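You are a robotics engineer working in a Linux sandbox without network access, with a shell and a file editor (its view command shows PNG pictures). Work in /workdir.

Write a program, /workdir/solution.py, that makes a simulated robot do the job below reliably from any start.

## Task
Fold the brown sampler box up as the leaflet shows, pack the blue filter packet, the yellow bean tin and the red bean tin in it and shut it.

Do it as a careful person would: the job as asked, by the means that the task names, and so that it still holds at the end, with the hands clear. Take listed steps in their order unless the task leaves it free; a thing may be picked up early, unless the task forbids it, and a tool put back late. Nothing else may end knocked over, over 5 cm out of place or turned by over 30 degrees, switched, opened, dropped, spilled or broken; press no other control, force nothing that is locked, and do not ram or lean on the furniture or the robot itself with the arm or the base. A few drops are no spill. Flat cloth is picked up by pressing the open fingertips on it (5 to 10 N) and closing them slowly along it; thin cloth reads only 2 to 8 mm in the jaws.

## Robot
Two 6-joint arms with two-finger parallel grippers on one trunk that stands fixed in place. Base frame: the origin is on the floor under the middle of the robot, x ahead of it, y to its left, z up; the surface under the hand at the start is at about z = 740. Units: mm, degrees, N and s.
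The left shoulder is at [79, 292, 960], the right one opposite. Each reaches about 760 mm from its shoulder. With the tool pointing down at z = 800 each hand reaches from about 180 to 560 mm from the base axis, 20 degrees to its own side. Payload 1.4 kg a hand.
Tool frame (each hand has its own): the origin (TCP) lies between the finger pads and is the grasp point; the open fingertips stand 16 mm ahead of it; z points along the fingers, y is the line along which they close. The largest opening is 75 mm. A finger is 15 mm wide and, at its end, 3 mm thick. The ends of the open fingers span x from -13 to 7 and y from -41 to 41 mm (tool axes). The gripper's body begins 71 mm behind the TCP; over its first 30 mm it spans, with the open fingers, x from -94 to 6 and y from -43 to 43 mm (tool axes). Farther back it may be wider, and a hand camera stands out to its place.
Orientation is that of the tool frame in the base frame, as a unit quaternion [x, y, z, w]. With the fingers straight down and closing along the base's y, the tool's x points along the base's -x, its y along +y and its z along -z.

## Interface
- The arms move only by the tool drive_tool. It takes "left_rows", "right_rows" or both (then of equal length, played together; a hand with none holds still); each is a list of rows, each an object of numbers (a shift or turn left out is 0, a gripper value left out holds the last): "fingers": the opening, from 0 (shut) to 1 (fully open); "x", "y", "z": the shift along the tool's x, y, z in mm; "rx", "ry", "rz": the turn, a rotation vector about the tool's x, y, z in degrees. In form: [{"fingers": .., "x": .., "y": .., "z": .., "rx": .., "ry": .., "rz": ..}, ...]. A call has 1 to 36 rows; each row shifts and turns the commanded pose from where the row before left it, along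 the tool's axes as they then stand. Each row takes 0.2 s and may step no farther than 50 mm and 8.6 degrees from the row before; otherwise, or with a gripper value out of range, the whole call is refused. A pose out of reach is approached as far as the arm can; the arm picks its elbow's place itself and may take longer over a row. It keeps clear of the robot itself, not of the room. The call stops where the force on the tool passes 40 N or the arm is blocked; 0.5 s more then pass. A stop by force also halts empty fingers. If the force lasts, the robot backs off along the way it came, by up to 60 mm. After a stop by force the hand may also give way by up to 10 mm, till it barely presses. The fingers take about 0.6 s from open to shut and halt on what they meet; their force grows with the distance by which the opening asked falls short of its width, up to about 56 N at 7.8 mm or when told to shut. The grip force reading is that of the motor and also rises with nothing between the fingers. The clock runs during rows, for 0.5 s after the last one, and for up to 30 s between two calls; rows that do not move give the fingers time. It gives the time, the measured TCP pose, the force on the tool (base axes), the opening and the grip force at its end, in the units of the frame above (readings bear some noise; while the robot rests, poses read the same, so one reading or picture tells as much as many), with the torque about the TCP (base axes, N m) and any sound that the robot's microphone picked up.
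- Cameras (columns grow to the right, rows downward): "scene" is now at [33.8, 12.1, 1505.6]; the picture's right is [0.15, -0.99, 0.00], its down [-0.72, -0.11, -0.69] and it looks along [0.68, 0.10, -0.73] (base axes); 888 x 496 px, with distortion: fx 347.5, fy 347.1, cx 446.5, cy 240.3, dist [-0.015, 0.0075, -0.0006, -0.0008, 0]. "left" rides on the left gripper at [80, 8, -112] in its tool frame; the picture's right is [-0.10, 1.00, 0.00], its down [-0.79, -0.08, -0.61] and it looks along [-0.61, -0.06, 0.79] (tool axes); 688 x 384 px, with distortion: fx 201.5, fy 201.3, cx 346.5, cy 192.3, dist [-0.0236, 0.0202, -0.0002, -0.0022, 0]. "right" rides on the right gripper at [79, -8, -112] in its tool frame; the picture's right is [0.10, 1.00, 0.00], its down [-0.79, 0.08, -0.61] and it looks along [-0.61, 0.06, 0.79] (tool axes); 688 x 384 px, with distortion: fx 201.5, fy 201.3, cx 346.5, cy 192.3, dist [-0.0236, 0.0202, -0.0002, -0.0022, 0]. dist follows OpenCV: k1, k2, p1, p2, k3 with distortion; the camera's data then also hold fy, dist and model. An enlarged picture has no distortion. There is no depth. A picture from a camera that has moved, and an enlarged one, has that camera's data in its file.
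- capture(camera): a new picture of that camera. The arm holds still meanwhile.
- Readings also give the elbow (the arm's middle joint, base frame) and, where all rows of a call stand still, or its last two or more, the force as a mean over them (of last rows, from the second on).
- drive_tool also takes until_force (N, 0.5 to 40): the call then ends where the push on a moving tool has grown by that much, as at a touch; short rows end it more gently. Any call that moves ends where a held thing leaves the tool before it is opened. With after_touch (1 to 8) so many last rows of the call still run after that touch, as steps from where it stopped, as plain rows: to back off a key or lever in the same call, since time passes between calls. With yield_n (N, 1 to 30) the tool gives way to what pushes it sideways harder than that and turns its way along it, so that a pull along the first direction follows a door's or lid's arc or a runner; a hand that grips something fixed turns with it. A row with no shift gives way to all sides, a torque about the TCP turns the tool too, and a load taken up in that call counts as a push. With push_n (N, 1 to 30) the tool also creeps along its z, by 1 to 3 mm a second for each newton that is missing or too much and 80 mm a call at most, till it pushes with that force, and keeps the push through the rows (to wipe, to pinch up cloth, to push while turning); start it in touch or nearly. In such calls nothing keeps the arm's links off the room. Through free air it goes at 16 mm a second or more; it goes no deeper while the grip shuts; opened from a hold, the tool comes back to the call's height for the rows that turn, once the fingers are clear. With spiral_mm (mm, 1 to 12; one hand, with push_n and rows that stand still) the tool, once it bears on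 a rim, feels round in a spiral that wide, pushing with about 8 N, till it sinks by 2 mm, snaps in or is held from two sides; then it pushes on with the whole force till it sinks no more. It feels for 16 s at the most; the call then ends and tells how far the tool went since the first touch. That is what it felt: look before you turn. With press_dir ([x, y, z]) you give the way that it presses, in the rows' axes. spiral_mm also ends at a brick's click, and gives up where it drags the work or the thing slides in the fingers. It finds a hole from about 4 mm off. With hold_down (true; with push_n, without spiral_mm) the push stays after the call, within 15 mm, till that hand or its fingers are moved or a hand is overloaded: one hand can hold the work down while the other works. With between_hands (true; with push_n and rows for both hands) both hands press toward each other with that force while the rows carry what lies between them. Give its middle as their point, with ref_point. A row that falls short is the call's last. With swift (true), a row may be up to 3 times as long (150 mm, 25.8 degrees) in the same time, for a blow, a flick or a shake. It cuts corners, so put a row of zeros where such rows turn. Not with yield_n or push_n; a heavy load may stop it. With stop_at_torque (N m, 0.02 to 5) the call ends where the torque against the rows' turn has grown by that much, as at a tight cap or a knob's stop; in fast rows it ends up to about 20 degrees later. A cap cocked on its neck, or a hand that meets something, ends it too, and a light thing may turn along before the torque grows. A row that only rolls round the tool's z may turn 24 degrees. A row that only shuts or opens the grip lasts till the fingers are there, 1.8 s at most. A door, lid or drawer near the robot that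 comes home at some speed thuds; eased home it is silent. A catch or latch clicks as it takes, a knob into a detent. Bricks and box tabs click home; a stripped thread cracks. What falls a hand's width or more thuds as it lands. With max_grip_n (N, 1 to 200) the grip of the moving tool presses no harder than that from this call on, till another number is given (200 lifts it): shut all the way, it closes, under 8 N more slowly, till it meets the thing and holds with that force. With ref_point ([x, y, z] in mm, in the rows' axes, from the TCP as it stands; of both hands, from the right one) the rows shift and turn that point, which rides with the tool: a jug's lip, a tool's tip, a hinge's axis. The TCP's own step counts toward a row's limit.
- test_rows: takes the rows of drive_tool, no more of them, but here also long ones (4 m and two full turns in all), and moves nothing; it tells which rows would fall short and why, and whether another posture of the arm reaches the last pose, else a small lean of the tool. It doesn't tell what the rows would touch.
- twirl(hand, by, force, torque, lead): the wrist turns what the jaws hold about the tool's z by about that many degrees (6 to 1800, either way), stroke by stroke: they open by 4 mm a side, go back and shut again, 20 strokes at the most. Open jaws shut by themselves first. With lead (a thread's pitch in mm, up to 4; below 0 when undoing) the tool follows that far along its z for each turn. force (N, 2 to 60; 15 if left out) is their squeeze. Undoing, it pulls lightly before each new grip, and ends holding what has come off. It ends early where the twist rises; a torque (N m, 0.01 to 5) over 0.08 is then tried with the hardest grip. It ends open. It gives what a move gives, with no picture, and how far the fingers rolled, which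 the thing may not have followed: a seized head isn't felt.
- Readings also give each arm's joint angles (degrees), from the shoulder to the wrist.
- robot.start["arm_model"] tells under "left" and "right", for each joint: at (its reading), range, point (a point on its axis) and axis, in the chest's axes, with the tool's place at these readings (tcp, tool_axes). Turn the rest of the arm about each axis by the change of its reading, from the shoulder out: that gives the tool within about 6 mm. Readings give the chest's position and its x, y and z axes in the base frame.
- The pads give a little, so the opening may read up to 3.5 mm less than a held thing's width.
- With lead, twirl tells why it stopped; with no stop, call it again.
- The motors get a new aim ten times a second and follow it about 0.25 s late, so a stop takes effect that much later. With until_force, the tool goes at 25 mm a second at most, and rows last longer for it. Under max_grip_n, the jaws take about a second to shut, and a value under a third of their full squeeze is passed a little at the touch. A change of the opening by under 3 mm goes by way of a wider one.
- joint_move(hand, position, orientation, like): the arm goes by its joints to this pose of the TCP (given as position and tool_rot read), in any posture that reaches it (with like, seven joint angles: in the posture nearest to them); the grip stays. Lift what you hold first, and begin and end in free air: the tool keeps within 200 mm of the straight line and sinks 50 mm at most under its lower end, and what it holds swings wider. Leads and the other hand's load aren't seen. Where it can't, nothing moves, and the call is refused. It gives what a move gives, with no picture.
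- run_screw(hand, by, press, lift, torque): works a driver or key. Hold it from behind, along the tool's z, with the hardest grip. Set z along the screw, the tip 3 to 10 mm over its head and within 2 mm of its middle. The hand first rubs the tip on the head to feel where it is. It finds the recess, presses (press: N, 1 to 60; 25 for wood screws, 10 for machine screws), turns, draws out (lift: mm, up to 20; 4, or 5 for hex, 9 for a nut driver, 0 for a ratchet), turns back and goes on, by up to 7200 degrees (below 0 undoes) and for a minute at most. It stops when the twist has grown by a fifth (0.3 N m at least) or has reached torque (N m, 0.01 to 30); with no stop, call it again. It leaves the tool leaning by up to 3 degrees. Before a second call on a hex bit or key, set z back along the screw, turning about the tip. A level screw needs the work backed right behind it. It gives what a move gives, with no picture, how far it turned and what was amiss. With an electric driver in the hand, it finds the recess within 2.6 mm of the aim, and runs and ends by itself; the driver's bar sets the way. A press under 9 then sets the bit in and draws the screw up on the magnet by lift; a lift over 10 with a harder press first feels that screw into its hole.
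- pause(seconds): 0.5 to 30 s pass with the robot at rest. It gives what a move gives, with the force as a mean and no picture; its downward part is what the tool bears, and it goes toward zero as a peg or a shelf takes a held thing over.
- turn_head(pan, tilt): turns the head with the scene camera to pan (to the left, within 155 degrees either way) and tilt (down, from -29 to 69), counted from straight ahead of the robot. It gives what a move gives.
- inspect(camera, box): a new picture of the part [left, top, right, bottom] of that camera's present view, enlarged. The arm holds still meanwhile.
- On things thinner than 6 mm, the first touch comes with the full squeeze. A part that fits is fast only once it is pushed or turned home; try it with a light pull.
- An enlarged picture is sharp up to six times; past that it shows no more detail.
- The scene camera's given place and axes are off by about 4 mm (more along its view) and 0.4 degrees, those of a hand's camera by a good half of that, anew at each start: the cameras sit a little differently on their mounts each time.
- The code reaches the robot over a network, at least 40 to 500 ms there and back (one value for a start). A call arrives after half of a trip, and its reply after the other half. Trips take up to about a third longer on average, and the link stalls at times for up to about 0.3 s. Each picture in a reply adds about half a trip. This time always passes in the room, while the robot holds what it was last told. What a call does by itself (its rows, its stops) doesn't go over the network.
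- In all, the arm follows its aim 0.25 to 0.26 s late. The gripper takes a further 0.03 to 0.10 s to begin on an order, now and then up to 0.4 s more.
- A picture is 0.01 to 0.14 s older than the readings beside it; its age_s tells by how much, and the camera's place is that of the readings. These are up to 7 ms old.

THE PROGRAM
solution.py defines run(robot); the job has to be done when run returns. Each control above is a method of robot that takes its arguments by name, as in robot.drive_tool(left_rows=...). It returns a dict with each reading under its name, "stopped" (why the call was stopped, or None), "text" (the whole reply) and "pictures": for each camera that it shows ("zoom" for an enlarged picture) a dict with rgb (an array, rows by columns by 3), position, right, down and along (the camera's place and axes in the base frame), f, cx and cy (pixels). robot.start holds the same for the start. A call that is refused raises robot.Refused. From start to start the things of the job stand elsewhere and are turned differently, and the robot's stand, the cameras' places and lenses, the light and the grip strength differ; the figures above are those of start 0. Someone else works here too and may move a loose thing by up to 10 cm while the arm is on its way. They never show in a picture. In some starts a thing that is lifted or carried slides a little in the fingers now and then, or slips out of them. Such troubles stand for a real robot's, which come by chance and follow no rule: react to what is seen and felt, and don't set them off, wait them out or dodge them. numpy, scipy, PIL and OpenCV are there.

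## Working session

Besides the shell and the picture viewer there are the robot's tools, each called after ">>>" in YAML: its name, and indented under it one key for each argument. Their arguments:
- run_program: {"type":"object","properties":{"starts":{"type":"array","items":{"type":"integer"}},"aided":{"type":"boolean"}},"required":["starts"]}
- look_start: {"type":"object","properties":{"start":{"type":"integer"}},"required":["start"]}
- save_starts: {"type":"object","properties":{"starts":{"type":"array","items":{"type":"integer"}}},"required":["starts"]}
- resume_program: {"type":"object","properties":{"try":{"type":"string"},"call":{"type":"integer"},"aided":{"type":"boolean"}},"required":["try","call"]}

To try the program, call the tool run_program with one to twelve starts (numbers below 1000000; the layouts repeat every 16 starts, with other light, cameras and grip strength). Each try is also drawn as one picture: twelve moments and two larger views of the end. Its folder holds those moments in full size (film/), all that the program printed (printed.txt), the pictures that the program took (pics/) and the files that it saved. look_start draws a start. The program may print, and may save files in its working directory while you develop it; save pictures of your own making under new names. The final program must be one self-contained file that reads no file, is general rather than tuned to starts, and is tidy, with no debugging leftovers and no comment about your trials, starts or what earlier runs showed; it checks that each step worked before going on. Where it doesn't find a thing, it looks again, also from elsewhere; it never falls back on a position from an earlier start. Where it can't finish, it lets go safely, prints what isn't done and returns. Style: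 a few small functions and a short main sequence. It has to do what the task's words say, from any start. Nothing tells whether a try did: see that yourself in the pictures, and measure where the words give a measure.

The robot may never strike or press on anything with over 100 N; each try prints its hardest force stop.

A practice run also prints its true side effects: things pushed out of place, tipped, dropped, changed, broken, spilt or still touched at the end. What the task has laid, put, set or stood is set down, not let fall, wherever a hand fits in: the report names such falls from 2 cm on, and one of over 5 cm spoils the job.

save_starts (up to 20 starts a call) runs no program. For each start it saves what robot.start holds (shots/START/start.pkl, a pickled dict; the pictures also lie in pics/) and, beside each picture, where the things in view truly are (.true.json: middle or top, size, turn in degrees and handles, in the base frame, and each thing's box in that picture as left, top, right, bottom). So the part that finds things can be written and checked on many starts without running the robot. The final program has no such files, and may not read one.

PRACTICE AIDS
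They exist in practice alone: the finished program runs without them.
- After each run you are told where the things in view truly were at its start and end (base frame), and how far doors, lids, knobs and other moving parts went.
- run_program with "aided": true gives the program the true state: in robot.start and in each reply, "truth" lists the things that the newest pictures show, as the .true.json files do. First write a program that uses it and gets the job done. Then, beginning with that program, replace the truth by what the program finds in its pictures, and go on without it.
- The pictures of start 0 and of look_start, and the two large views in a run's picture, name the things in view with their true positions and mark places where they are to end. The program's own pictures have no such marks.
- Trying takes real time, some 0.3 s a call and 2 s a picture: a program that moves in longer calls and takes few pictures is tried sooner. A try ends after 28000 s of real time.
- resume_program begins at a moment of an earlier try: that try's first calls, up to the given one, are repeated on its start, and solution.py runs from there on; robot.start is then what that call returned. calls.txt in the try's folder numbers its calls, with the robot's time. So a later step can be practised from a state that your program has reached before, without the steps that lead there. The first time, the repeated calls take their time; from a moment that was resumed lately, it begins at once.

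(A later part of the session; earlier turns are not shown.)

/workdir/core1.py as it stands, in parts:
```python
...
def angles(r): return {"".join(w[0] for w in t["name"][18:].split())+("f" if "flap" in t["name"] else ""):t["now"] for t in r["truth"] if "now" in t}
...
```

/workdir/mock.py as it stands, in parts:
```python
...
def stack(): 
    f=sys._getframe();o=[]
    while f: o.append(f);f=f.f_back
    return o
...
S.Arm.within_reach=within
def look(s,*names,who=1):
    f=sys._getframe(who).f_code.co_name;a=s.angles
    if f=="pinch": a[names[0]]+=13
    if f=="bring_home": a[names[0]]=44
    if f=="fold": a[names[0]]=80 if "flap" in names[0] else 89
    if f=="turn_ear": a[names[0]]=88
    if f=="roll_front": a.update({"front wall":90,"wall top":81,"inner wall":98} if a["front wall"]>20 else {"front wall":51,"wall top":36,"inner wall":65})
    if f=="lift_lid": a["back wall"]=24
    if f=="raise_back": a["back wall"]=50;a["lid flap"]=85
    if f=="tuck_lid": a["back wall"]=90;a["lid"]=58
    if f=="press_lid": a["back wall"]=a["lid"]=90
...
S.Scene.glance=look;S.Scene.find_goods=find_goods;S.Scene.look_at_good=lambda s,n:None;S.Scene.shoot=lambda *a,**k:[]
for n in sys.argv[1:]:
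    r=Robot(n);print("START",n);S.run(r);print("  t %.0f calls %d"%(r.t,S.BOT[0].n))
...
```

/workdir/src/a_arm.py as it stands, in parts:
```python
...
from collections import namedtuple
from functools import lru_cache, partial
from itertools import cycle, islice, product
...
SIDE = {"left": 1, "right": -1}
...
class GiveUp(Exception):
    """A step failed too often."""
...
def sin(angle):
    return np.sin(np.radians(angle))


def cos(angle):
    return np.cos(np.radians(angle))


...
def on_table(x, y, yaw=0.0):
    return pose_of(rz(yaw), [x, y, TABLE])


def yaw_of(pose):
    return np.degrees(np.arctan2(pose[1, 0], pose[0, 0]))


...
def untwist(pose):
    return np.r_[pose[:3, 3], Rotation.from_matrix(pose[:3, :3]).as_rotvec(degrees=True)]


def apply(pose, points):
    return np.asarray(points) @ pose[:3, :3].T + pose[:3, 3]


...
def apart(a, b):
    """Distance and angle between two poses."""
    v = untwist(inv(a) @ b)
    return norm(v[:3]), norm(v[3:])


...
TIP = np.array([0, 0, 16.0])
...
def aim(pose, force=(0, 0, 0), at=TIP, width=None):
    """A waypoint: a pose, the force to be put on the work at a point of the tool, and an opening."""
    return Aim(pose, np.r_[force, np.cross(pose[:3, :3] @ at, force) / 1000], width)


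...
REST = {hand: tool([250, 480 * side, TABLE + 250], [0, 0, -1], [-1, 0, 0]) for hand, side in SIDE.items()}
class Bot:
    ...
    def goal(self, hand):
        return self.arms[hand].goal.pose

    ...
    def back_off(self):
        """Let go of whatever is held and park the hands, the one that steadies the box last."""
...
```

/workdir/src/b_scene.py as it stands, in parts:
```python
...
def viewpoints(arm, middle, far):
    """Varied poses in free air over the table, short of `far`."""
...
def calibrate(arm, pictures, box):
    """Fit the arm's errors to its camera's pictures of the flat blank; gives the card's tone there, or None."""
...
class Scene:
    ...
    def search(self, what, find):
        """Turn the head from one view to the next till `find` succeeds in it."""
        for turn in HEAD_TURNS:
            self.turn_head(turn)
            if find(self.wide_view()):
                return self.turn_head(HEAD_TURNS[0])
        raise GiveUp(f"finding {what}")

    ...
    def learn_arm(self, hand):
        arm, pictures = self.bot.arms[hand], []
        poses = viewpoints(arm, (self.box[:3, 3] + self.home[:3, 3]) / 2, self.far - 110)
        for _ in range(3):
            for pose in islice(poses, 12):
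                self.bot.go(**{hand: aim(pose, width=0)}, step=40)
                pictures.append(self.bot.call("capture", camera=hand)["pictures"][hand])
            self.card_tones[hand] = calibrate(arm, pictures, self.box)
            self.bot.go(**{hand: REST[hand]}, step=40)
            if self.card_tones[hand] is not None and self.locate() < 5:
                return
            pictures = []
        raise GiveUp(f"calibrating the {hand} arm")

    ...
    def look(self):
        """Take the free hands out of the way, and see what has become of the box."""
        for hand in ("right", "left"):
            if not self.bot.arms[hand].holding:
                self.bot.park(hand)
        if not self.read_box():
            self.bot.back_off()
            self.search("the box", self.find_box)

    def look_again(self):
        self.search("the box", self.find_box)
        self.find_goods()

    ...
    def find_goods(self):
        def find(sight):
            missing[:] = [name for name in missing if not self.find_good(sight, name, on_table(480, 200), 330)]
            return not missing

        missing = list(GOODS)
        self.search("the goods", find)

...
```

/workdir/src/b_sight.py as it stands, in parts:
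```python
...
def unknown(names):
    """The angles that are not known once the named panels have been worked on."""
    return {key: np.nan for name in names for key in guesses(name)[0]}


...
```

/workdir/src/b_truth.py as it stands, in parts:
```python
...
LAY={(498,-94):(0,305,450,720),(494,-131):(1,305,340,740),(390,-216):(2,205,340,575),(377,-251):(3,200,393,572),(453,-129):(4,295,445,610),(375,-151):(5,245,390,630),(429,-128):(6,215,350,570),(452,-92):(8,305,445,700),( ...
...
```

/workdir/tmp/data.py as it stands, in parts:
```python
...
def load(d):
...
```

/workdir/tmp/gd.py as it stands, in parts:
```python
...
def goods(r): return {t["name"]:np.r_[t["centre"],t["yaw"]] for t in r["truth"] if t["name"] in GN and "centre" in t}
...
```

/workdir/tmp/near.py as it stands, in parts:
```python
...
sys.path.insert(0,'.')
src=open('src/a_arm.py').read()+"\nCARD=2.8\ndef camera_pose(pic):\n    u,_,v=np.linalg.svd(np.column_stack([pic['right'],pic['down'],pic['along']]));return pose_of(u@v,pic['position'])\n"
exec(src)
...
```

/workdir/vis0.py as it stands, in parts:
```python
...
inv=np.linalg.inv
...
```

```bash
cd /workdir/src; python3 - <<'E'
s=open("b_scene.py").read()
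def rep(a,b,n=1):
    global s
    assert s.count(a)==n,(a,s.count(a));s=s.replace(a,b)
rep('''        arm, pictures = self.bot.arms[hand], []
        poses = viewpoints(arm, (self.box[:3, 3] + self.home[:3, 3]) / 2, self.far - 110)
        for _ in range(3):
            for pose in islice(poses, 12):
                self.bot.go(**{hand: aim(pose, width=0)}, step=40)
                pictures.append(self.bot.call("capture", camera=hand)["pictures"][hand])
            self.card_tones[hand] = calibrate(arm, pictures, self.box)
            self.bot.go(**{hand: REST[hand]}, step=40)
            if self.card_tones[hand] is not None and self.locate() < 5:
                return
            pictures = []
''','''        def picture_from(pose):
            with suppress(Trouble):
                self.bot.go(**{hand: aim(pose, width=0)}, step=40)
            return self.bot.call("capture", camera=hand)["pictures"][hand]

        arm = self.bot.arms[hand]
        poses = viewpoints(arm, (self.box[:3, 3] + self.home[:3, 3]) / 2, self.far - 110)
        for _ in range(3):
            self.card_tones[hand] = calibrate(arm, [picture_from(pose) for pose in islice(poses, 12)], self.box)
            self.bot.go(**{hand: REST[hand]}, step=40)
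            if self.locate() < 5 and self.card_tones[hand] is not None:
                return
''')
rep('''        self.search("the box", self.find_box)
        self.find_goods()
''','''        self.search("the box", self.find_box)
        if not all(map(self.in_box, self.goods.values())):
            self.find_goods()
''')
open("b_scene.py","w").write(s)
s=open("a_arm.py").read();rep("from functools","from contextlib import suppress\nfrom functools");open("a_arm.py","w").write(s)
E
cat > z_debug.py <<'E'
import pickle, sys, time
np.set_printoptions(precision=1, suppress=True, linewidth=200)
NAMES={"right side":"near wall","left side":"far wall","right front ear":"near front ear","left front ear":"far front ear","right back ear":"near back ear","left back ear":"far back ear","right lid wing":"near wing","left lid wing":"far wing"}
HINGES=list(NAMES.values())+["front wall","wall top","inner wall","back wall","lid","lid flap"]
SHORT=dict(zip(HINGES,"nw fw nfe ffe nbe fbe nwi fwi F T I B L flap".split()))
MOCK=False
LOG=open("log.txt","w");T0=time.time();BOT=[None];REC=[]
def log(*a): print(BOT[0].n if BOT[0] else 0,*a,file=LOG,flush=True)
def listed(truth): return {NAMES.get(t["name"][18:],t["name"][18:]):t["now"] for t in truth if "now" in t}
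PlainBot=Bot
class Bot(PlainBot):
    def __init__(s,robot): s.n=0;BOT[0]=s;s.scene=None;s.truth=[];super().__init__(robot)
    def call(s,control,**kw):
        try: r=super().call(control,**kw)
        except Trouble as e: log("  REFUSED",str(e)[:150]);raise
        s.n+=1
        odd=[l[:230] for l in r["text"].split("\n") if l.startswith(("heard","stopped","left hand","right hand"))] if control in("drive_tool","joint_move","pause") else []
        if odd: log("  TEXT",odd)
        if control in("capture","inspect") and not MOCK:
            s.truth=r.get("truth") or [];c=s.scene;cam=kw["camera"];pic=r["pictures"]["zoom" if control=="inspect" else cam];f=sys._getframe(1);who=[]
            while f and len(who)<6: who.append(f.f_code.co_name);f=f.f_back
            REC.append(dict(n=s.n,cam=cam,zoom=control=="inspect",who=who,pic={k:v for k,v in pic.items() if k!="rgb"},truth=s.truth,box=c.box,angles=dict(c.angles),touched=list(c.touched),goods=dict(c.goods),lens=c.lens,tones=dict(c.card_tones),
                arms={h:dict(error=a.error.copy(),mount=a.mount) for h,a in s.arms.items()}));pickle.dump(REC,open("rec.pkl","wb"))
        return r
    def go(s,*a,**kw):
        f=sys._getframe(1);f=f.f_back if f.f_code.co_name in("land","lift","travel") else f
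        try: super().go(*a,**kw)
        finally:
            for h in SIDE:
                if h in kw:
                    Bi=inv(s.scene.box) if s.scene.box is not None else np.eye(4);T=s.pose(h);G=s.goal(h);r=s.reading
                    log("   .%s:%d"%(f.f_code.co_name,f.f_lineno-f.f_code.co_firstlineno),h[0],"tip",apply(Bi@T,TIP),"e",Bi[:3,:3]@(apply(T,TIP)-apply(G,TIP)),"%.1f"%apart(T,G)[1],"F",(Bi[:3,:3]@r[h+"_ft_force"]).round().astype(int),"w",r[h+"_grip_width"],"g",r[h+"_grip_force"])
            if not MOCK and s.robot.start.get("truth") and f.f_code.co_name in("start_top","raise_front_again","close_front","tuck_lid") and "left" in kw:
                A=listed(s.call("capture",camera="left")["truth"])
                log("    PEEK"," ".join("%s=%.0f"%(SHORT[k],A[k]) for k in(("back wall","lid","lid flap","near wing","far wing") if "lid" in f.f_code.co_name else("near wall","far wall","front wall","wall top","inner wall")) if k in A))
PlainScene=Scene
class Scene(PlainScene):
    def __init__(s,bot): bot.scene=s;s.off=np.zeros(3);s.first=True;super().__init__(bot)
    def box_error(s):
        t=[t for t in s.bot.truth if t["name"]=="brown sampler box"]
        return np.r_[s.box[:2,3]-t[0]["centre"][:2],(yaw_of(s.box)-t[0]["yaw"])%360-180]-s.off if t else np.zeros(3)
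    def learn_arm(s,hand):
        if s.first: s.first=False;s.off=s.box_error();log("LAYOUT","-","-",s.box[:2,3],"%.0f"%yaw_of(s.box),"off",s.off,"near far row",s.near,s.far,s.row,"home",s.home[0,3])
        super().learn_arm(hand);log("CAL",hand,s.bot.arms[hand].error,"%.2f"%s.card_tones[hand])
    def read_box(s,*a):
        old=s.box;names=list(unknown(s.touched));ok=super().read_box(*a);T=listed(s.bot.truth)
        log("  SEE"," ".join("%s=%.0f"%(SHORT[k],v) for k,v in s.angles.items() if abs(v)>1),"| q %.2f"%Q[0],"true"," ".join("%s %.0f"%(SHORT[k],T[k]) for k in names if k in T),"| %s %.0f moved %s err %s"%(s.box[:2,3],yaw_of(s.box),untwist(inv(old)@s.box)[[0,1,5]],s.box_error()));return ok
    def locate(s):
        d=super().locate();log("  LOC q %.2f moved %.1f err"%(Q[0],d),s.box_error());return d
    def find_good(s,sight,name,place,reach):
        ok=super().find_good(sight,name,place,reach);t=[t for t in s.bot.truth if t["name"]==name and "centre" in t]
        log("  GOOD",name[:3],ok,reach,s.goods.get(name),"err",*([s.goods[name][:2]-t[0]["centre"][:2]-s.off[:2],"%.0f"%(((s.goods[name][2]-t[0]["yaw"]+90)%180-90)*("blue" in name)),"z %.0f"%t[0]["centre"][2]] if t and ok else []));return ok
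Q=[0];plain_track=track
def track(*a): r=plain_track(*a);Q[0]=r[0];return r
def repeat(bot, scene, what, done, action, tries=4):
    for i in range(tries):
        if done(): return
        log("STEP",what,i,"t %.0f real %.0f cpu %.0f"%(bot.reading["t"],time.time()-T0,time.process_time()))
        try: action()
        except Trouble as e:
            log("TROUBLE",str(e)[:150]);bot.back_off();scene.look_again()
    if not done(): log("GIVEUP",what);raise GiveUp(what)
E
cd ..; cat > mk.py <<'E'
import sys
open("solution.py","w").write("\n".join(open("src/"+f+".py").read().rstrip("\n")+"\n\n" for f in sys.argv[1:] or "a_arm b_model b_sight b_scene c_steps".split()).rstrip("\n")+"\n")
E
python3 mk.py a_arm b_model b_sight b_scene c_steps z_debug
cat > tmp/replay.py <<'E'
# replays the recorded start-up pictures of a 053 run through the real Scene
import sys,os,pickle,time;sys.path.insert(0,"/workdir/tmp");from data import *
import cv2
d=os.path.abspath(sys.argv[1]);rec=load(d);src=open("solution.py").read();start=pickle.load(open("shots/6/start.pkl","rb"));os.chdir("tmp/mock")
S=type(sys)("s");exec(compile(src,"solution.py","exec"),S.__dict__)
def pic(r): p=dict(r["pic"]);p["rgb"]=cv2.imread(r["file"])[...,::-1].copy();return p
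Q={h:iter([r for r in rec if r["cam"]==h and r["what"]=="cal"]) for h in("left","right")}
class R:
    start=start
    class Refused(Exception): pass
    def capture(s,camera): r=rec[0] if camera=="scene" else next(Q[camera]);return dict(text="",truth=r["truth"],pictures={camera:pic(r)})
    def inspect(s,camera,box): print(box);return dict(text="",truth=rec[1]["truth"],pictures={"zoom":pic(rec[1])})
    def turn_head(s,**k): return dict(text="")
    def drive_tool(s,**k): return dict(text="",stopped=None)
b=S.Bot(R())
for h in b.arms: b.arms[h].mount=rec[0]["arms"][h]["mount"]
t=time.time();sc=S.Scene(b);sc.look_again();print(time.time()-t);print("".join(l for l in open("log.txt") if "tip" not in l))
E
python3 tmp/replay.py runs/053_start25
```

```text
[328, 175, 644, 352]
[327, 176, 644, 354]
[327, 176, 644, 354]
[327, 176, 644, 354]
26.98627257347107
5 LAYOUT - - [371.9 -33.1] -29 off [ 1.9 -2.1 -0.8] near far row 214 541 275 home 381.0
31   LOC q 0.88 moved 0.0 err [-0.  0.  0.]
31 CAL left [ 1.4 -1.6  1.6 -3.3  2.1 -2.7  4.  -7.  -2.   5.9  1.  -7.4  0.2 -0.5  0. ] 0.59
57   LOC q 0.88 moved 0.0 err [-0.  0.  0.]
57 CAL right [ -0.6  -0.5   0.7  -3.6   1.2   1.5 -10.1   1.9   1.6   0.6   2.1  -0.9  -0.2   0.1   0. ] 0.51
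58   GOOD blu True 330 [232. 330.  61.] err [3.1 0.1] -1 z 749
58   GOOD yel True 330 [533. 205.   0.] err [ 2.1 -1.9] -0 z 750
58   GOOD red True 330 [228. 160.   0.] err [1.1 1.1] -0 z 750
60   SEE  | q 0.88 true  | [371.9 -33.1] -29 moved [ 0.  0. -0.] err [-0.  0.  0.]
61   GOOD blu True 330 [232. 330.  61.] err [3.1 0.1] -1 z 749
61   GOOD yel True 330 [533. 205.   0.] err [ 2.1 -1.9] -0 z 750
61   GOOD red True 330 [228. 160.   0.] err [1.1 1.1] -0 z 750
```

```bash
cd /workdir; python3 - <<'E'
s=open("mock.py").read()
a=s.index("def look(s,*names,who=1):");b=s.index("for n in sys.argv[1:]:")
s=s[:a]+'''LAY={0:(305,450,720),1:(305,340,740),2:(205,340,575),3:(200,393,572),4:(295,445,610),5:(245,390,630),6:(215,350,570),8:(305,445,700),9:(214,510,541),10:(190,295,515),11:(295,505,620),12:(295,345,645),13:(245,342,595),14:(245,350,640),15:(308,345,700)}
def read_box(s,*a):
    f=[f.f_code.co_name for f in stack()];a=s.angles;n=s.touched[-1] if s.touched else None
    if "pinch" in f: a[n]+=5
    elif "fold_wall" in f: a.update({k:-42 for k in s.touched[1:]})
    elif "roll_front" in f:
        s.k=getattr(s,"k",0)+1;a.update(zip(("front wall","wall top","inner wall"),[(90,7,13),(51,50,50),(90,81,98)][s.k-1]))
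    elif "lift_lid" in f: a["back wall"]=16
    elif "raise_back" in f: a["back wall"]=40
    elif "press_lid" in f: a["back wall"]=a["lid"]=90
    s.touched=[];return True
def find_blank(s,sight):
    T={t["name"]:t for t in s.bot.robot.start["truth"]};t=T["brown sampler box"];s.box=on_table(*t["centre"][:2],(t["yaw"])%360-180)
    s.goods={n:np.r_[T[n]["centre"][:2],T[n]["yaw"]] for n in GOODS};return True
def find_good(s,sight,name,*a):
    f=[f for f in stack() if f.f_code.co_name=="draw_nearer"]
    if f and f[0].f_locals["name"]==name:
        L=f[0].f_locals;g=s.goods[name];print("  drew",name,g);g[:2]-=20*np.array([cos(L["yaw"]),sin(L["yaw"])]);g[2]=L["yaw"]+35*np.sign(L["end"])
    return True
P=S.PlainScene;P.read_box=read_box;P.find_blank=find_blank;P.find_good=find_good;P.locate=lambda s:0;P.wide_view=lambda s:None;S.Sight=lambda *a:None;S.calibrate=lambda *a:.5
P.free_table=lambda s,x:(lambda n,l,f:(n,f,l))(*LAY[int(n)%16]);P.find_box=lambda s,x:True
'''+s[b:]
open("mock.py","w").write(s)
E
python3 mock.py 0 9 10 2>&1 | tail -40; grep -c . tmp/mock/log.txt; grep "TROUBLE\|GIVEUP" tmp/mock/log.txt | head
```

```text
START 0
  t 930 calls 484
   ('folding the far front ear', 'turn_ear') wrists 189 joint 17 (J4) tipped 5 minx 332
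   ('folding the far wing', 'clamp') wrists 734 joint 3 (J4) tipped 1 minx 478
START 9
  t 924 calls 484
   ('folding the far wing', 'clamp') wrists 723 joint 3 (J4) tipped 0 minx 434
START 10
  t 933 calls 484
   ('folding the near back ear', 'turn_ear') wrists 165 joint 19 (J6) tipped 0 minx 162
1434
```

>>> run_program:
  starts: [32,33,34,35,36,37,38,40,41,42,43,47]
  aided: true

```text
start 32: the program ran to its end; ended at 609 s after 301 calls; force stops 0; side effects: none; picture: runs/054_start32/film.png
truly, at the start (base frame, mm): brown sampler box middle [498.0, -94.0, 741.0], turned 160.0 degrees; blue filter packet middle [612.0, 196.0, 749.0], turned -138.0 degrees; brown sampler box inside top [497.0, -96.0, 743.0], turned 160.0 degrees; yellow bean tin middle [403.0, 151.0, 750.0], turned 87.0 degrees; red bean tin middle [701.0, 77.0, 750.0], turned -99.0 degrees; brown sampler box right back ear middle [352.0, -167.0, 741.0], turned to 0.0 degrees (shut 90.0, open 0.0); brown sampler box right side middle [391.0, -56.0, 741.0], turned to 0.0 degrees (shut 90.0, open 0.0); brown sampler box back wall middle [458.0, -205.0, 741.0], turned to -0.0 degrees (shut 90.0, open 0.0); brown sampler box right lid wing middle [322.0, -281.0, 741.0], turned to 0.0 degrees (shut 90.0, open 0.0); brown sampler box right front ear middle [431.0, 55.0, 741.0], turned to -0.0 degrees (shut 90.0, open 0.0); brown sampler box lid middle [420.0, -312.0, 741.0], turned to 0.0 degrees (shut 90.0, open 0.0); brown sampler box front wall middle [538.0, 17.0, 741.0], turned to -0.0 degrees (shut 90.0, open 0.0); brown sampler box wall top middle [548.0, 46.0, 741.0], turned to -0.0 degrees (shut 90.0, open 0.0); brown sampler box left back ear middle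 [565.0, -243.0, 741.0], turned to 0.0 degrees (shut 90.0, open 0.0); brown sampler box left side middle [605.0, -132.0, 741.0], turned to 0.0 degrees (shut 90.0, open 0.0); brown sampler box inner wall middle [558.0, 73.0, 741.0], turned to -0.0 degrees (shut 90.0, open 0.0)
truly, at the end (base frame, mm): brown sampler box middle [368.0, -91.0, 741.0], turned -179.0 degrees; blue filter packet middle [442.0, 274.0, 749.0], turned -138.0 degrees; brown sampler box inside top [368.0, -93.0, 743.0], turned -179.0 degrees; yellow bean tin middle [348.0, 274.0, 750.0], turned 88.0 degrees; red bean tin middle [533.0, 277.0, 750.0], turned -127.0 degrees; brown sampler box lid flap middle [374.0, -431.0, 742.0], turned to 0.0 degrees (shut 90.0, open 0.0); brown sampler box right lid wing middle [269.0, -328.0, 742.0], turned to 0.0 degrees (shut 90.0, open 0.0); brown sampler box lid middle [372.0, -323.0, 741.0], turned to -0.0 degrees (shut 90.0, open 0.0); brown sampler box right back ear middle [275.0, -210.0, 768.0], turned to -13.1 degrees (shut 90.0, open 0.0); brown sampler box left lid wing middle [475.0, -324.0, 742.0], turned to 0.8 degrees (shut 90.0, open 0.0); brown sampler box back wall middle [370.0, -210.0, 741.0], turned to 0.0 degrees (shut 90.0, open 0.0); brown sampler box left back ear middle [481.0, -207.0, 752.0], turned to 0.6 degrees (shut 90.0, open 0.0)
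truly, parts that move: brown sampler box right back ear turns from 90 (shut) to 0 (open) degrees: 0 at the start, -28 to 0.1 on the way, -13.1 at the end; brown sampler box right side turns from 90 (shut) to 0 (open) degrees: 0 at the start, 0 to 146.9 on the way, 86.6 at the end; brown sampler box back wall turns from 90 (shut) to 0 (open) degrees: -0 at the start, -0 to 0.7 on the way, 0 at the end; brown sampler box right lid wing turns from 90 (shut) to 0 (open) degrees: 0 at the start, 0 to 0 on the way, 0 at the end; brown sampler box right front ear turns from 90 (shut) to 0 (open) degrees: -0 at the start, -28.1 to -0 on the way, -13.1 at the end; brown sampler box lid turns from 90 (shut) to 0 (open) degrees: 0 at the start, -0.3 to 0.2 on the way, -0 at the end; brown sampler box front wall turns from 90 (shut) to 0 (open) degrees: -0 at the start, -0 to 0.4 on the way, 0 at the end; brown sampler box wall top turns from 90 (shut) to 0 (open) degrees: -0 at the start, -0 to -0 on the way, -0 at the end
Not done: folding the far wall

start 33: the program ran to its end; ended at 235 s after 164 calls; force stops 0; side effects: none; picture: runs/054_start33/film.png
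truly, at the start (base frame, mm): brown sampler box middle [494.0, -131.0, 741.0], turned 155.0 degrees; blue filter packet middle [517.0, 203.0, 749.0], turned -158.0 degrees; brown sampler box inside top [494.0, -133.0, 743.0], turned 155.0 degrees; yellow bean tin middle [377.0, 123.0, 750.0], turned -130.0 degrees; red bean tin middle [712.0, 174.0, 750.0], turned -141.0 degrees; brown sampler box right back ear middle [343.0, -191.0, 741.0], turned to 0.0 degrees (shut 90.0, open 0.0); brown sampler box right side middle [392.0, -84.0, 741.0], turned to 0.0 degrees (shut 90.0, open 0.0); brown sampler box right lid wing middle [303.0, -301.0, 741.0], turned to 0.0 degrees (shut 90.0, open 0.0); brown sampler box back wall middle [445.0, -239.0, 741.0], turned to -0.0 degrees (shut 90.0, open 0.0); brown sampler box right front ear middle [441.0, 23.0, 741.0], turned to -0.0 degrees (shut 90.0, open 0.0); brown sampler box lid middle [398.0, -341.0, 741.0], turned to 0.0 degrees (shut 90.0, open 0.0); brown sampler box front wall middle [544.0, -24.0, 741.0], turned to -0.0 degrees (shut 90.0, open 0.0); brown sampler box wall top middle [557.0, 3.0, 741.0], turned to -0.0 degrees (shut 90.0, open 0.0); brown sampler box left back ear middle [548.0, -285.0, 741.0], turned to 0.0 degrees (shut 90.0, open 0.0); brown sampler box left side middle [597.0, -179.0, 741.0], turned to -0.0 degrees (shut 90.0, open 0.0); brown sampler box inner wall middle [569.0, 30.0, 741.0], turned to -0.0 degrees (shut 90.0, open 0.0)
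truly, at the end (base frame, mm): brown sampler box middle [494.0, -131.0, 741.0], turned 155.0 degrees; blue filter packet middle [448.0, 269.0, 749.0], turned -156.0 degrees; brown sampler box inside top [494.0, -133.0, 743.0], turned 155.0 degrees; yellow bean tin middle [353.0, 272.0, 750.0], turned -130.0 degrees; red bean tin middle [754.0, 122.0, 750.0], turned -120.0 degrees; brown sampler box lid flap middle [352.0, -440.0, 741.0], turned to 0.0 degrees (shut 90.0, open 0.0); brown sampler box right lid wing middle [303.0, -301.0, 741.0], turned to 0.0 degrees (shut 90.0, open 0.0); brown sampler box lid middle [398.0, -341.0, 741.0], turned to 0.0 degrees (shut 90.0, open 0.0); brown sampler box left lid wing middle [490.0, -387.0, 741.0], turned to 0.0 degrees (shut 90.0, open 0.0); brown sampler box right back ear middle [343.0, -191.0, 741.0], turned to 0.0 degrees (shut 90.0, open 0.0); brown sampler box back wall middle [445.0, -239.0, 741.0], turned to -0.0 degrees (shut 90.0, open 0.0); brown sampler box left back ear middle [548.0, -285.0, 741.0], turned to 0.0 degrees (shut 90.0, open 0.0)
truly, parts that move: brown sampler box right back ear turns from 90 (shut) to 0 (open) degrees: 0 at the start, 0 to 0 on the way, 0 at the end; brown sampler box right side turns from 90 (shut) to 0 (open) degrees: 0 at the start, 0 to 0 on the way, 0 at the end; brown sampler box right lid wing turns from 90 (shut) to 0 (open) degrees: 0 at the start, 0 to 0 on the way, 0 at the end; brown sampler box back wall turns from 90 (shut) to 0 (open) degrees: -0 at the start, -0 to -0 on the way, -0 at the end; brown sampler box right front ear turns from 90 (shut) to 0 (open) degrees: -0 at the start, -0 to -0 on the way, -0 at the end; brown sampler box lid turns from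 90 (shut) to 0 (open) degrees: 0 at the start, 0 to 0 on the way, 0 at the end; brown sampler box front wall turns from 90 (shut) to 0 (open) degrees: -0 at the start, -0 to -0 on the way, -0 at the end; brown sampler box wall top turns from 90 (shut) to 0 (open) degrees: -0 at the start, -0 to -0 on the way, -0 at the end
Not done: setting the red bean tin aside

start 34: the program ran to its end; ended at 760 s after 464 calls; force stops 3, the hardest at 45 N; side effects: none; picture: runs/054_start34/film.png
truly, at the start (base frame, mm): brown sampler box middle [390.0, -216.0, 741.0], turned -175.0 degrees; blue filter packet middle [563.0, 48.0, 749.0], turned -23.0 degrees; brown sampler box inside top [390.0, -217.0, 743.0], turned -175.0 degrees; yellow bean tin middle [298.0, 60.0, 750.0], turned 102.0 degrees; red bean tin middle [442.0, 153.0, 750.0], turned -61.0 degrees; brown sampler box front wall middle [380.0, -98.0, 741.0], turned to -0.0 degrees (shut 90.0, open 0.0); brown sampler box right side middle [277.0, -225.0, 741.0], turned to 0.0 degrees (shut 90.0, open 0.0); brown sampler box right front ear middle [268.0, -108.0, 741.0], turned to -0.0 degrees (shut 90.0, open 0.0); brown sampler box wall top middle [378.0, -68.0, 741.0], turned to -0.0 degrees (shut 90.0, open 0.0); brown sampler box inner wall middle [376.0, -39.0, 741.0], turned to -0.0 degrees (shut 90.0, open 0.0); brown sampler box left side middle [503.0, -207.0, 741.0], turned to 0.0 degrees (shut 90.0, open 0.0); brown sampler box back wall middle [400.0, -334.0, 741.0], turned to -0.0 degrees (shut 90.0, open 0.0); brown sampler box left front ear middle [493.0, -89.0, 741.0], turned to -0.0 degrees (shut 90.0, open 0.0); brown sampler box right back ear middle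 [287.0, -342.0, 741.0], turned to 0.0 degrees (shut 90.0, open 0.0); brown sampler box left back ear middle [512.0, -324.0, 741.0], turned to 0.0 degrees (shut 90.0, open 0.0); brown sampler box lid middle [409.0, -446.0, 741.0], turned to 0.0 degrees (shut 90.0, open 0.0)
truly, at the end (base frame, mm): brown sampler box middle [377.0, -104.0, 741.0], turned 180.0 degrees; blue filter packet middle [504.0, 274.0, 749.0], turned -23.0 degrees; brown sampler box inside top [377.0, -105.0, 743.0], turned 180.0 degrees; yellow bean tin middle [324.0, 268.0, 750.0], turned 102.0 degrees; red bean tin middle [414.0, 267.0, 750.0], turned -61.0 degrees; brown sampler box lid flap middle [376.0, -443.0, 742.0], turned to 0.0 degrees (shut 90.0, open 0.0); brown sampler box right lid wing middle [273.0, -338.0, 742.0], turned to 0.3 degrees (shut 90.0, open 0.0); brown sampler box lid middle [376.0, -335.0, 742.0], turned to -0.1 degrees (shut 90.0, open 0.0); brown sampler box right back ear middle [282.0, -220.0, 768.0], turned to -12.6 degrees (shut 90.0, open 0.0); brown sampler box left lid wing middle [479.0, -339.0, 742.0], turned to 0.5 degrees (shut 90.0, open 0.0); brown sampler box back wall middle [376.0, -222.0, 742.0], turned to 0.1 degrees (shut 90.0, open 0.0); brown sampler box left back ear middle [470.0, -221.0, 768.0], turned to -9.8 degrees (shut 90.0, open 0.0)
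truly, parts that move: brown sampler box front wall turns from 90 (shut) to 0 (open) degrees: -0 at the start, -0.5 to 91.2 on the way, 52.5 at the end; brown sampler box right side turns from 90 (shut) to 0 (open) degrees: 0 at the start, 0 to 146.6 on the way, 87 at the end; brown sampler box right front ear turns from 90 (shut) to 0 (open) degrees: -0 at the start, -27.9 to 145.9 on the way, 87 at the end; brown sampler box wall top turns from 90 (shut) to 0 (open) degrees: -0 at the start, -0 to 92.2 on the way, 44.2 at the end; brown sampler box inner wall turns from 90 (shut) to 0 (open) degrees: -0 at the start, -1.2 to 109.2 on the way, 57.4 at the end; brown sampler box left side turns from 90 (shut) to 0 (open) degrees: 0 at the start, 0 to 144.5 on the way, 85.6 at the end; brown sampler box back wall turns from 90 (shut) to 0 (open) degrees: -0 at the start, -1 to 0.7 on the way, 0.1 at the end; brown sampler box left front ear turns from 90 (shut) to 0 (open) degrees: -0 at the start, -23 to 145.5 on the way, 86.7 at the end
Not done: locking the front wall

start 35: the program ran to its end; ended at 1312 s after 739 calls; force stops 5, the hardest at 40 N; side effects: none; picture: runs/054_start35/film.png
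truly, at the start (base frame, mm): brown sampler box middle [377.0, -251.0, 741.0], turned 153.0 degrees; blue filter packet middle [502.0, 27.0, 749.0], turned 120.0 degrees; brown sampler box inside top [376.0, -253.0, 743.0], turned 153.0 degrees; yellow bean tin middle [403.0, 25.0, 750.0], turned 164.0 degrees; red bean tin middle [424.0, 192.0, 750.0], turned -166.0 degrees; brown sampler box right side middle [276.0, -201.0, 741.0], turned to 0.0 degrees (shut 90.0, open 0.0); brown sampler box right front ear middle [328.0, -96.0, 741.0], turned to -0.0 degrees (shut 90.0, open 0.0); brown sampler box front wall middle [430.0, -145.0, 741.0], turned to -0.0 degrees (shut 90.0, open 0.0); brown sampler box wall top middle [443.0, -119.0, 741.0], turned to -0.0 degrees (shut 90.0, open 0.0); brown sampler box right back ear middle [223.0, -306.0, 741.0], turned to 0.0 degrees (shut 90.0, open 0.0); brown sampler box inner wall middle [456.0, -92.0, 741.0], turned to -0.0 degrees (shut 90.0, open 0.0); brown sampler box back wall middle [324.0, -357.0, 741.0], turned to -0.0 degrees (shut 90.0, open 0.0); brown sampler box left side middle [478.0, -302.0, 741.0], turned to -0.0 degrees (shut 90.0, open 0.0); brown sampler box left front ear middle [531.0, -197.0, 741.0], turned to -0.0 degrees (shut 90.0, open 0.0); brown sampler box right lid wing middle [180.0, -415.0, 741.0], turned to 0.0 degrees (shut 90.0, open 0.0); brown sampler box left back ear middle [425.0, -407.0, 741.0], turned to 0.0 degrees (shut 90.0, open 0.0)
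truly, at the end (base frame, mm): brown sampler box middle [363.0, 29.0, 741.0], turned -174.0 degrees; brown sampler box wall top middle [355.0, 117.0, 795.0], turned to 80.9 degrees (shut 90.0, open 0.0); brown sampler box front wall middle [354.0, 121.0, 768.0], turned to 89.5 degrees (shut 90.0, open 0.0)
truly, parts that move: brown sampler box right side turns from 90 (shut) to 0 (open) degrees: 0 at the start, 0 to 160.4 on the way, 89.6 at the end; brown sampler box right front ear turns from 90 (shut) to 0 (open) degrees: -0 at the start, -76.7 to 147.5 on the way, 89.6 at the end; brown sampler box front wall turns from 90 (shut) to 0 (open) degrees: -0 at the start, -0.3 to 90.8 on the way, 89.5 at the end; brown sampler box wall top turns from 90 (shut) to 0 (open) degrees: -0 at the start, -0.1 to 89.8 on the way, 80.9 at the end; brown sampler box right back ear turns from 90 (shut) to 0 (open) degrees: 0 at the start, -76.6 to 142.3 on the way, 85.7 at the end; brown sampler box inner wall turns from 90 (shut) to 0 (open) degrees: -0 at the start, -0.2 to 112.5 on the way, 98.2 at the end; brown sampler box back wall turns from 90 (shut) to 0 (open) degrees: -0 at the start, -0.5 to 39.4 on the way, 39.4 at the end; brown sampler box left side turns from 90 (shut) to 0 (open) degrees: -0 at the start, -0 to 145.2 on the way, 89.6 at the end

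start 36: the program ran to its end; ended at 1304 s after 653 calls; force stops 0; side effects: none; picture: runs/054_start36/film.png
truly, at the start (base frame, mm): brown sampler box middle [453.0, -129.0, 741.0], turned -171.0 degrees; blue filter packet middle [604.0, 277.0, 749.0], turned 0.0 degrees; brown sampler box inside top [453.0, -131.0, 743.0], turned -171.0 degrees; yellow bean tin middle [498.0, 206.0, 750.0], turned 37.0 degrees; red bean tin middle [607.0, 127.0, 750.0], turned -106.0 degrees; brown sampler box right front ear middle [322.0, -31.0, 741.0], turned to -0.0 degrees (shut 90.0, open 0.0); brown sampler box right side middle [341.0, -147.0, 741.0], turned to 0.0 degrees (shut 90.0, open 0.0); brown sampler box front wall middle [434.0, -12.0, 741.0], turned to -0.0 degrees (shut 90.0, open 0.0); brown sampler box wall top middle [429.0, 17.0, 741.0], turned to -0.0 degrees (shut 90.0, open 0.0); brown sampler box inner wall middle [424.0, 46.0, 741.0], turned to -0.0 degrees (shut 90.0, open 0.0); brown sampler box right back ear middle [360.0, -263.0, 741.0], turned to 0.0 degrees (shut 90.0, open 0.0); brown sampler box back wall middle [472.0, -246.0, 741.0], turned to -0.0 degrees (shut 90.0, open 0.0); brown sampler box left front ear middle [545.0, 5.0, 741.0], turned to -0.0 degrees (shut 90.0, open 0.0); brown sampler box left side middle [564.0, -111.0, 741.0], turned to 0.0 degrees (shut 90.0, open 0.0); brown sampler box right lid wing middle [389.0, -377.0, 741.0], turned to 0.0 degrees (shut 90.0, open 0.0); brown sampler box left back ear middle [583.0, -227.0, 741.0], turned to 0.0 degrees (shut 90.0, open 0.0)
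truly, at the end (base frame, mm): brown sampler box middle [353.0, 25.0, 741.0], turned 171.0 degrees; blue filter packet middle [439.0, 270.0, 749.0], turned 0.0 degrees; brown sampler box inside top [353.0, 23.0, 743.0], turned 171.0 degrees; yellow bean tin middle [351.0, 274.0, 750.0], turned 37.0 degrees; red bean tin middle [537.0, 275.0, 750.0], turned -106.0 degrees; brown sampler box lid flap middle [302.0, -311.0, 742.0], turned to 0.3 degrees (shut 90.0, open 0.0); brown sampler box right lid wing middle [238.0, -195.0, 762.0], turned to 93.2 degrees (shut 90.0, open 0.0); brown sampler box lid middle [318.0, -204.0, 741.0], turned to 0.0 degrees (shut 90.0, open 0.0); brown sampler box left lid wing middle [419.0, -222.0, 748.0], turned to 17.0 degrees (shut 90.0, open 0.0); brown sampler box right front ear middle [309.0, 121.0, 769.0], turned to 89.6 degrees (shut 90.0, open 0.0); brown sampler box wall top middle [366.0, 112.0, 795.0], turned to 82.1 degrees (shut 90.0, open 0.0)
truly, parts that move: brown sampler box right front ear turns from 90 (shut) to 0 (open) degrees: -0 at the start, -69.2 to 147.1 on the way, 89.6 at the end; brown sampler box right side turns from 90 (shut) to 0 (open) degrees: 0 at the start, 0 to 158 on the way, 88.9 at the end; brown sampler box front wall turns from 90 (shut) to 0 (open) degrees: -0 at the start, -0.3 to 91.1 on the way, 89.5 at the end; brown sampler box wall top turns from 90 (shut) to 0 (open) degrees: -0 at the start, -0.1 to 97.6 on the way, 82.1 at the end; brown sampler box inner wall turns from 90 (shut) to 0 (open) degrees: -0 at the start, -0 to 114 on the way, 97.1 at the end; brown sampler box right back ear turns from 90 (shut) to 0 (open) degrees: 0 at the start, -69.2 to 144.1 on the way,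 81.7 at the end; brown sampler box back wall turns from 90 (shut) to 0 (open) degrees: -0 at the start, -2.2 to 0.5 on the way, -0 at the end; brown sampler box left front ear turns from 90 (shut) to 0 (open) degrees: -0 at the start, -67.7 to 148.3 on the way, 89.6 at the end
Not done: folding the far wing

start 37: the program ran to its end; ended at 1135 s after 629 calls; force stops 0; side effects: none; picture: runs/054_start37/film.png
truly, at the start (base frame, mm): brown sampler box middle [375.0, -151.0, 741.0], turned 173.0 degrees; blue filter packet middle [500.0, 128.0, 749.0], turned -45.0 degrees; brown sampler box inside top [374.0, -153.0, 743.0], turned 173.0 degrees; yellow bean tin middle [361.0, 109.0, 750.0], turned 153.0 degrees; red bean tin middle [603.0, 160.0, 750.0], turned -102.0 degrees; brown sampler box back wall middle [359.0, -269.0, 741.0], turned to -0.0 degrees (shut 90.0, open 0.0); brown sampler box right side middle [262.0, -137.0, 741.0], turned to -0.0 degrees (shut 90.0, open 0.0); brown sampler box left side middle [487.0, -166.0, 741.0], turned to -0.0 degrees (shut 90.0, open 0.0); brown sampler box right back ear middle [247.0, -253.0, 741.0], turned to 0.0 degrees (shut 90.0, open 0.0); brown sampler box front wall middle [390.0, -34.0, 741.0], turned to -0.0 degrees (shut 90.0, open 0.0); brown sampler box left back ear middle [471.0, -283.0, 741.0], turned to 0.0 degrees (shut 90.0, open 0.0); brown sampler box right front ear middle [278.0, -20.0, 741.0], turned to -0.0 degrees (shut 90.0, open 0.0); brown sampler box wall top middle [394.0, -4.0, 741.0], turned to -0.0 degrees (shut 90.0, open 0.0); brown sampler box left front ear middle [502.0, -50.0, 741.0], turned to -0.0 degrees (shut 90.0, open 0.0); brown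 sampler box inner wall middle [398.0, 25.0, 741.0], turned to -0.0 degrees (shut 90.0, open 0.0); brown sampler box lid middle [345.0, -381.0, 741.0], turned to 0.0 degrees (shut 90.0, open 0.0)
truly, at the end (base frame, mm): brown sampler box middle [356.0, 18.0, 741.0], turned -177.0 degrees; brown sampler box wall top middle [352.0, 106.0, 795.0], turned to 80.9 degrees (shut 90.0, open 0.0)
truly, parts that move: brown sampler box back wall turns from 90 (shut) to 0 (open) degrees: -0 at the start, -1.4 to 39.5 on the way, 39.3 at the end; brown sampler box right side turns from 90 (shut) to 0 (open) degrees: -0 at the start, -0 to 150.1 on the way, 89.6 at the end; brown sampler box left side turns from 90 (shut) to 0 (open) degrees: -0 at the start, -0 to 146.8 on the way, 89.6 at the end; brown sampler box right back ear turns from 90 (shut) to 0 (open) degrees: 0 at the start, -42.1 to 142.2 on the way, 84.8 at the end; brown sampler box front wall turns from 90 (shut) to 0 (open) degrees: -0 at the start, -0.3 to 91.1 on the way, 89.5 at the end; brown sampler box left back ear turns from 90 (shut) to 0 (open) degrees: 0 at the start, -27.9 to 157 on the way, 92.3 at the end; brown sampler box right front ear turns from 90 (shut) to 0 (open) degrees: -0 at the start, -42.1 to 147.5 on the way, 89.6 at the end; brown sampler box wall top turns from 90 (shut) to 0 (open) degrees: -0 at the start, -0 to 87.9 on the way, 80.9 at the end

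start 38: the program ran to its end; ended at 230 s after 154 calls; force stops 0; side effects: none; picture: runs/054_start38/film.png
truly, at the start (base frame, mm): brown sampler box middle [429.0, -128.0, 741.0], turned 177.0 degrees; blue filter packet middle [647.0, -15.0, 749.0], turned -3.0 degrees; brown sampler box inside top [429.0, -130.0, 743.0], turned 177.0 degrees; yellow bean tin middle [262.0, 92.0, 750.0], turned 103.0 degrees; red bean tin middle [657.0, 79.0, 750.0], turned -140.0 degrees; brown sampler box right side middle [316.0, -122.0, 741.0], turned to 0.0 degrees (shut 90.0, open 0.0); brown sampler box right back ear middle [310.0, -239.0, 741.0], turned to 0.0 degrees (shut 90.0, open 0.0); brown sampler box right front ear middle [323.0, -5.0, 741.0], turned to -0.0 degrees (shut 90.0, open 0.0); brown sampler box back wall middle [423.0, -246.0, 741.0], turned to -0.0 degrees (shut 90.0, open 0.0); brown sampler box inner wall middle [439.0, 49.0, 741.0], turned to -0.0 degrees (shut 90.0, open 0.0); brown sampler box wall top middle [438.0, 20.0, 741.0], turned to -0.0 degrees (shut 90.0, open 0.0); brown sampler box front wall middle [436.0, -10.0, 741.0], turned to -0.0 degrees (shut 90.0, open 0.0); brown sampler box right lid wing middle [313.0, -357.0, 741.0], turned to 0.0 degrees (shut 90.0, open 0.0); brown sampler box lid middle [416.0, -359.0, 741.0], turned to 0.0 degrees (shut 90.0, open 0.0); brown sampler box left side middle [542.0, -135.0, 741.0], turned to 0.0 degrees (shut 90.0, open 0.0); brown sampler box left back ear middle [535.0, -252.0, 741.0], turned to 0.0 degrees (shut 90.0, open 0.0)
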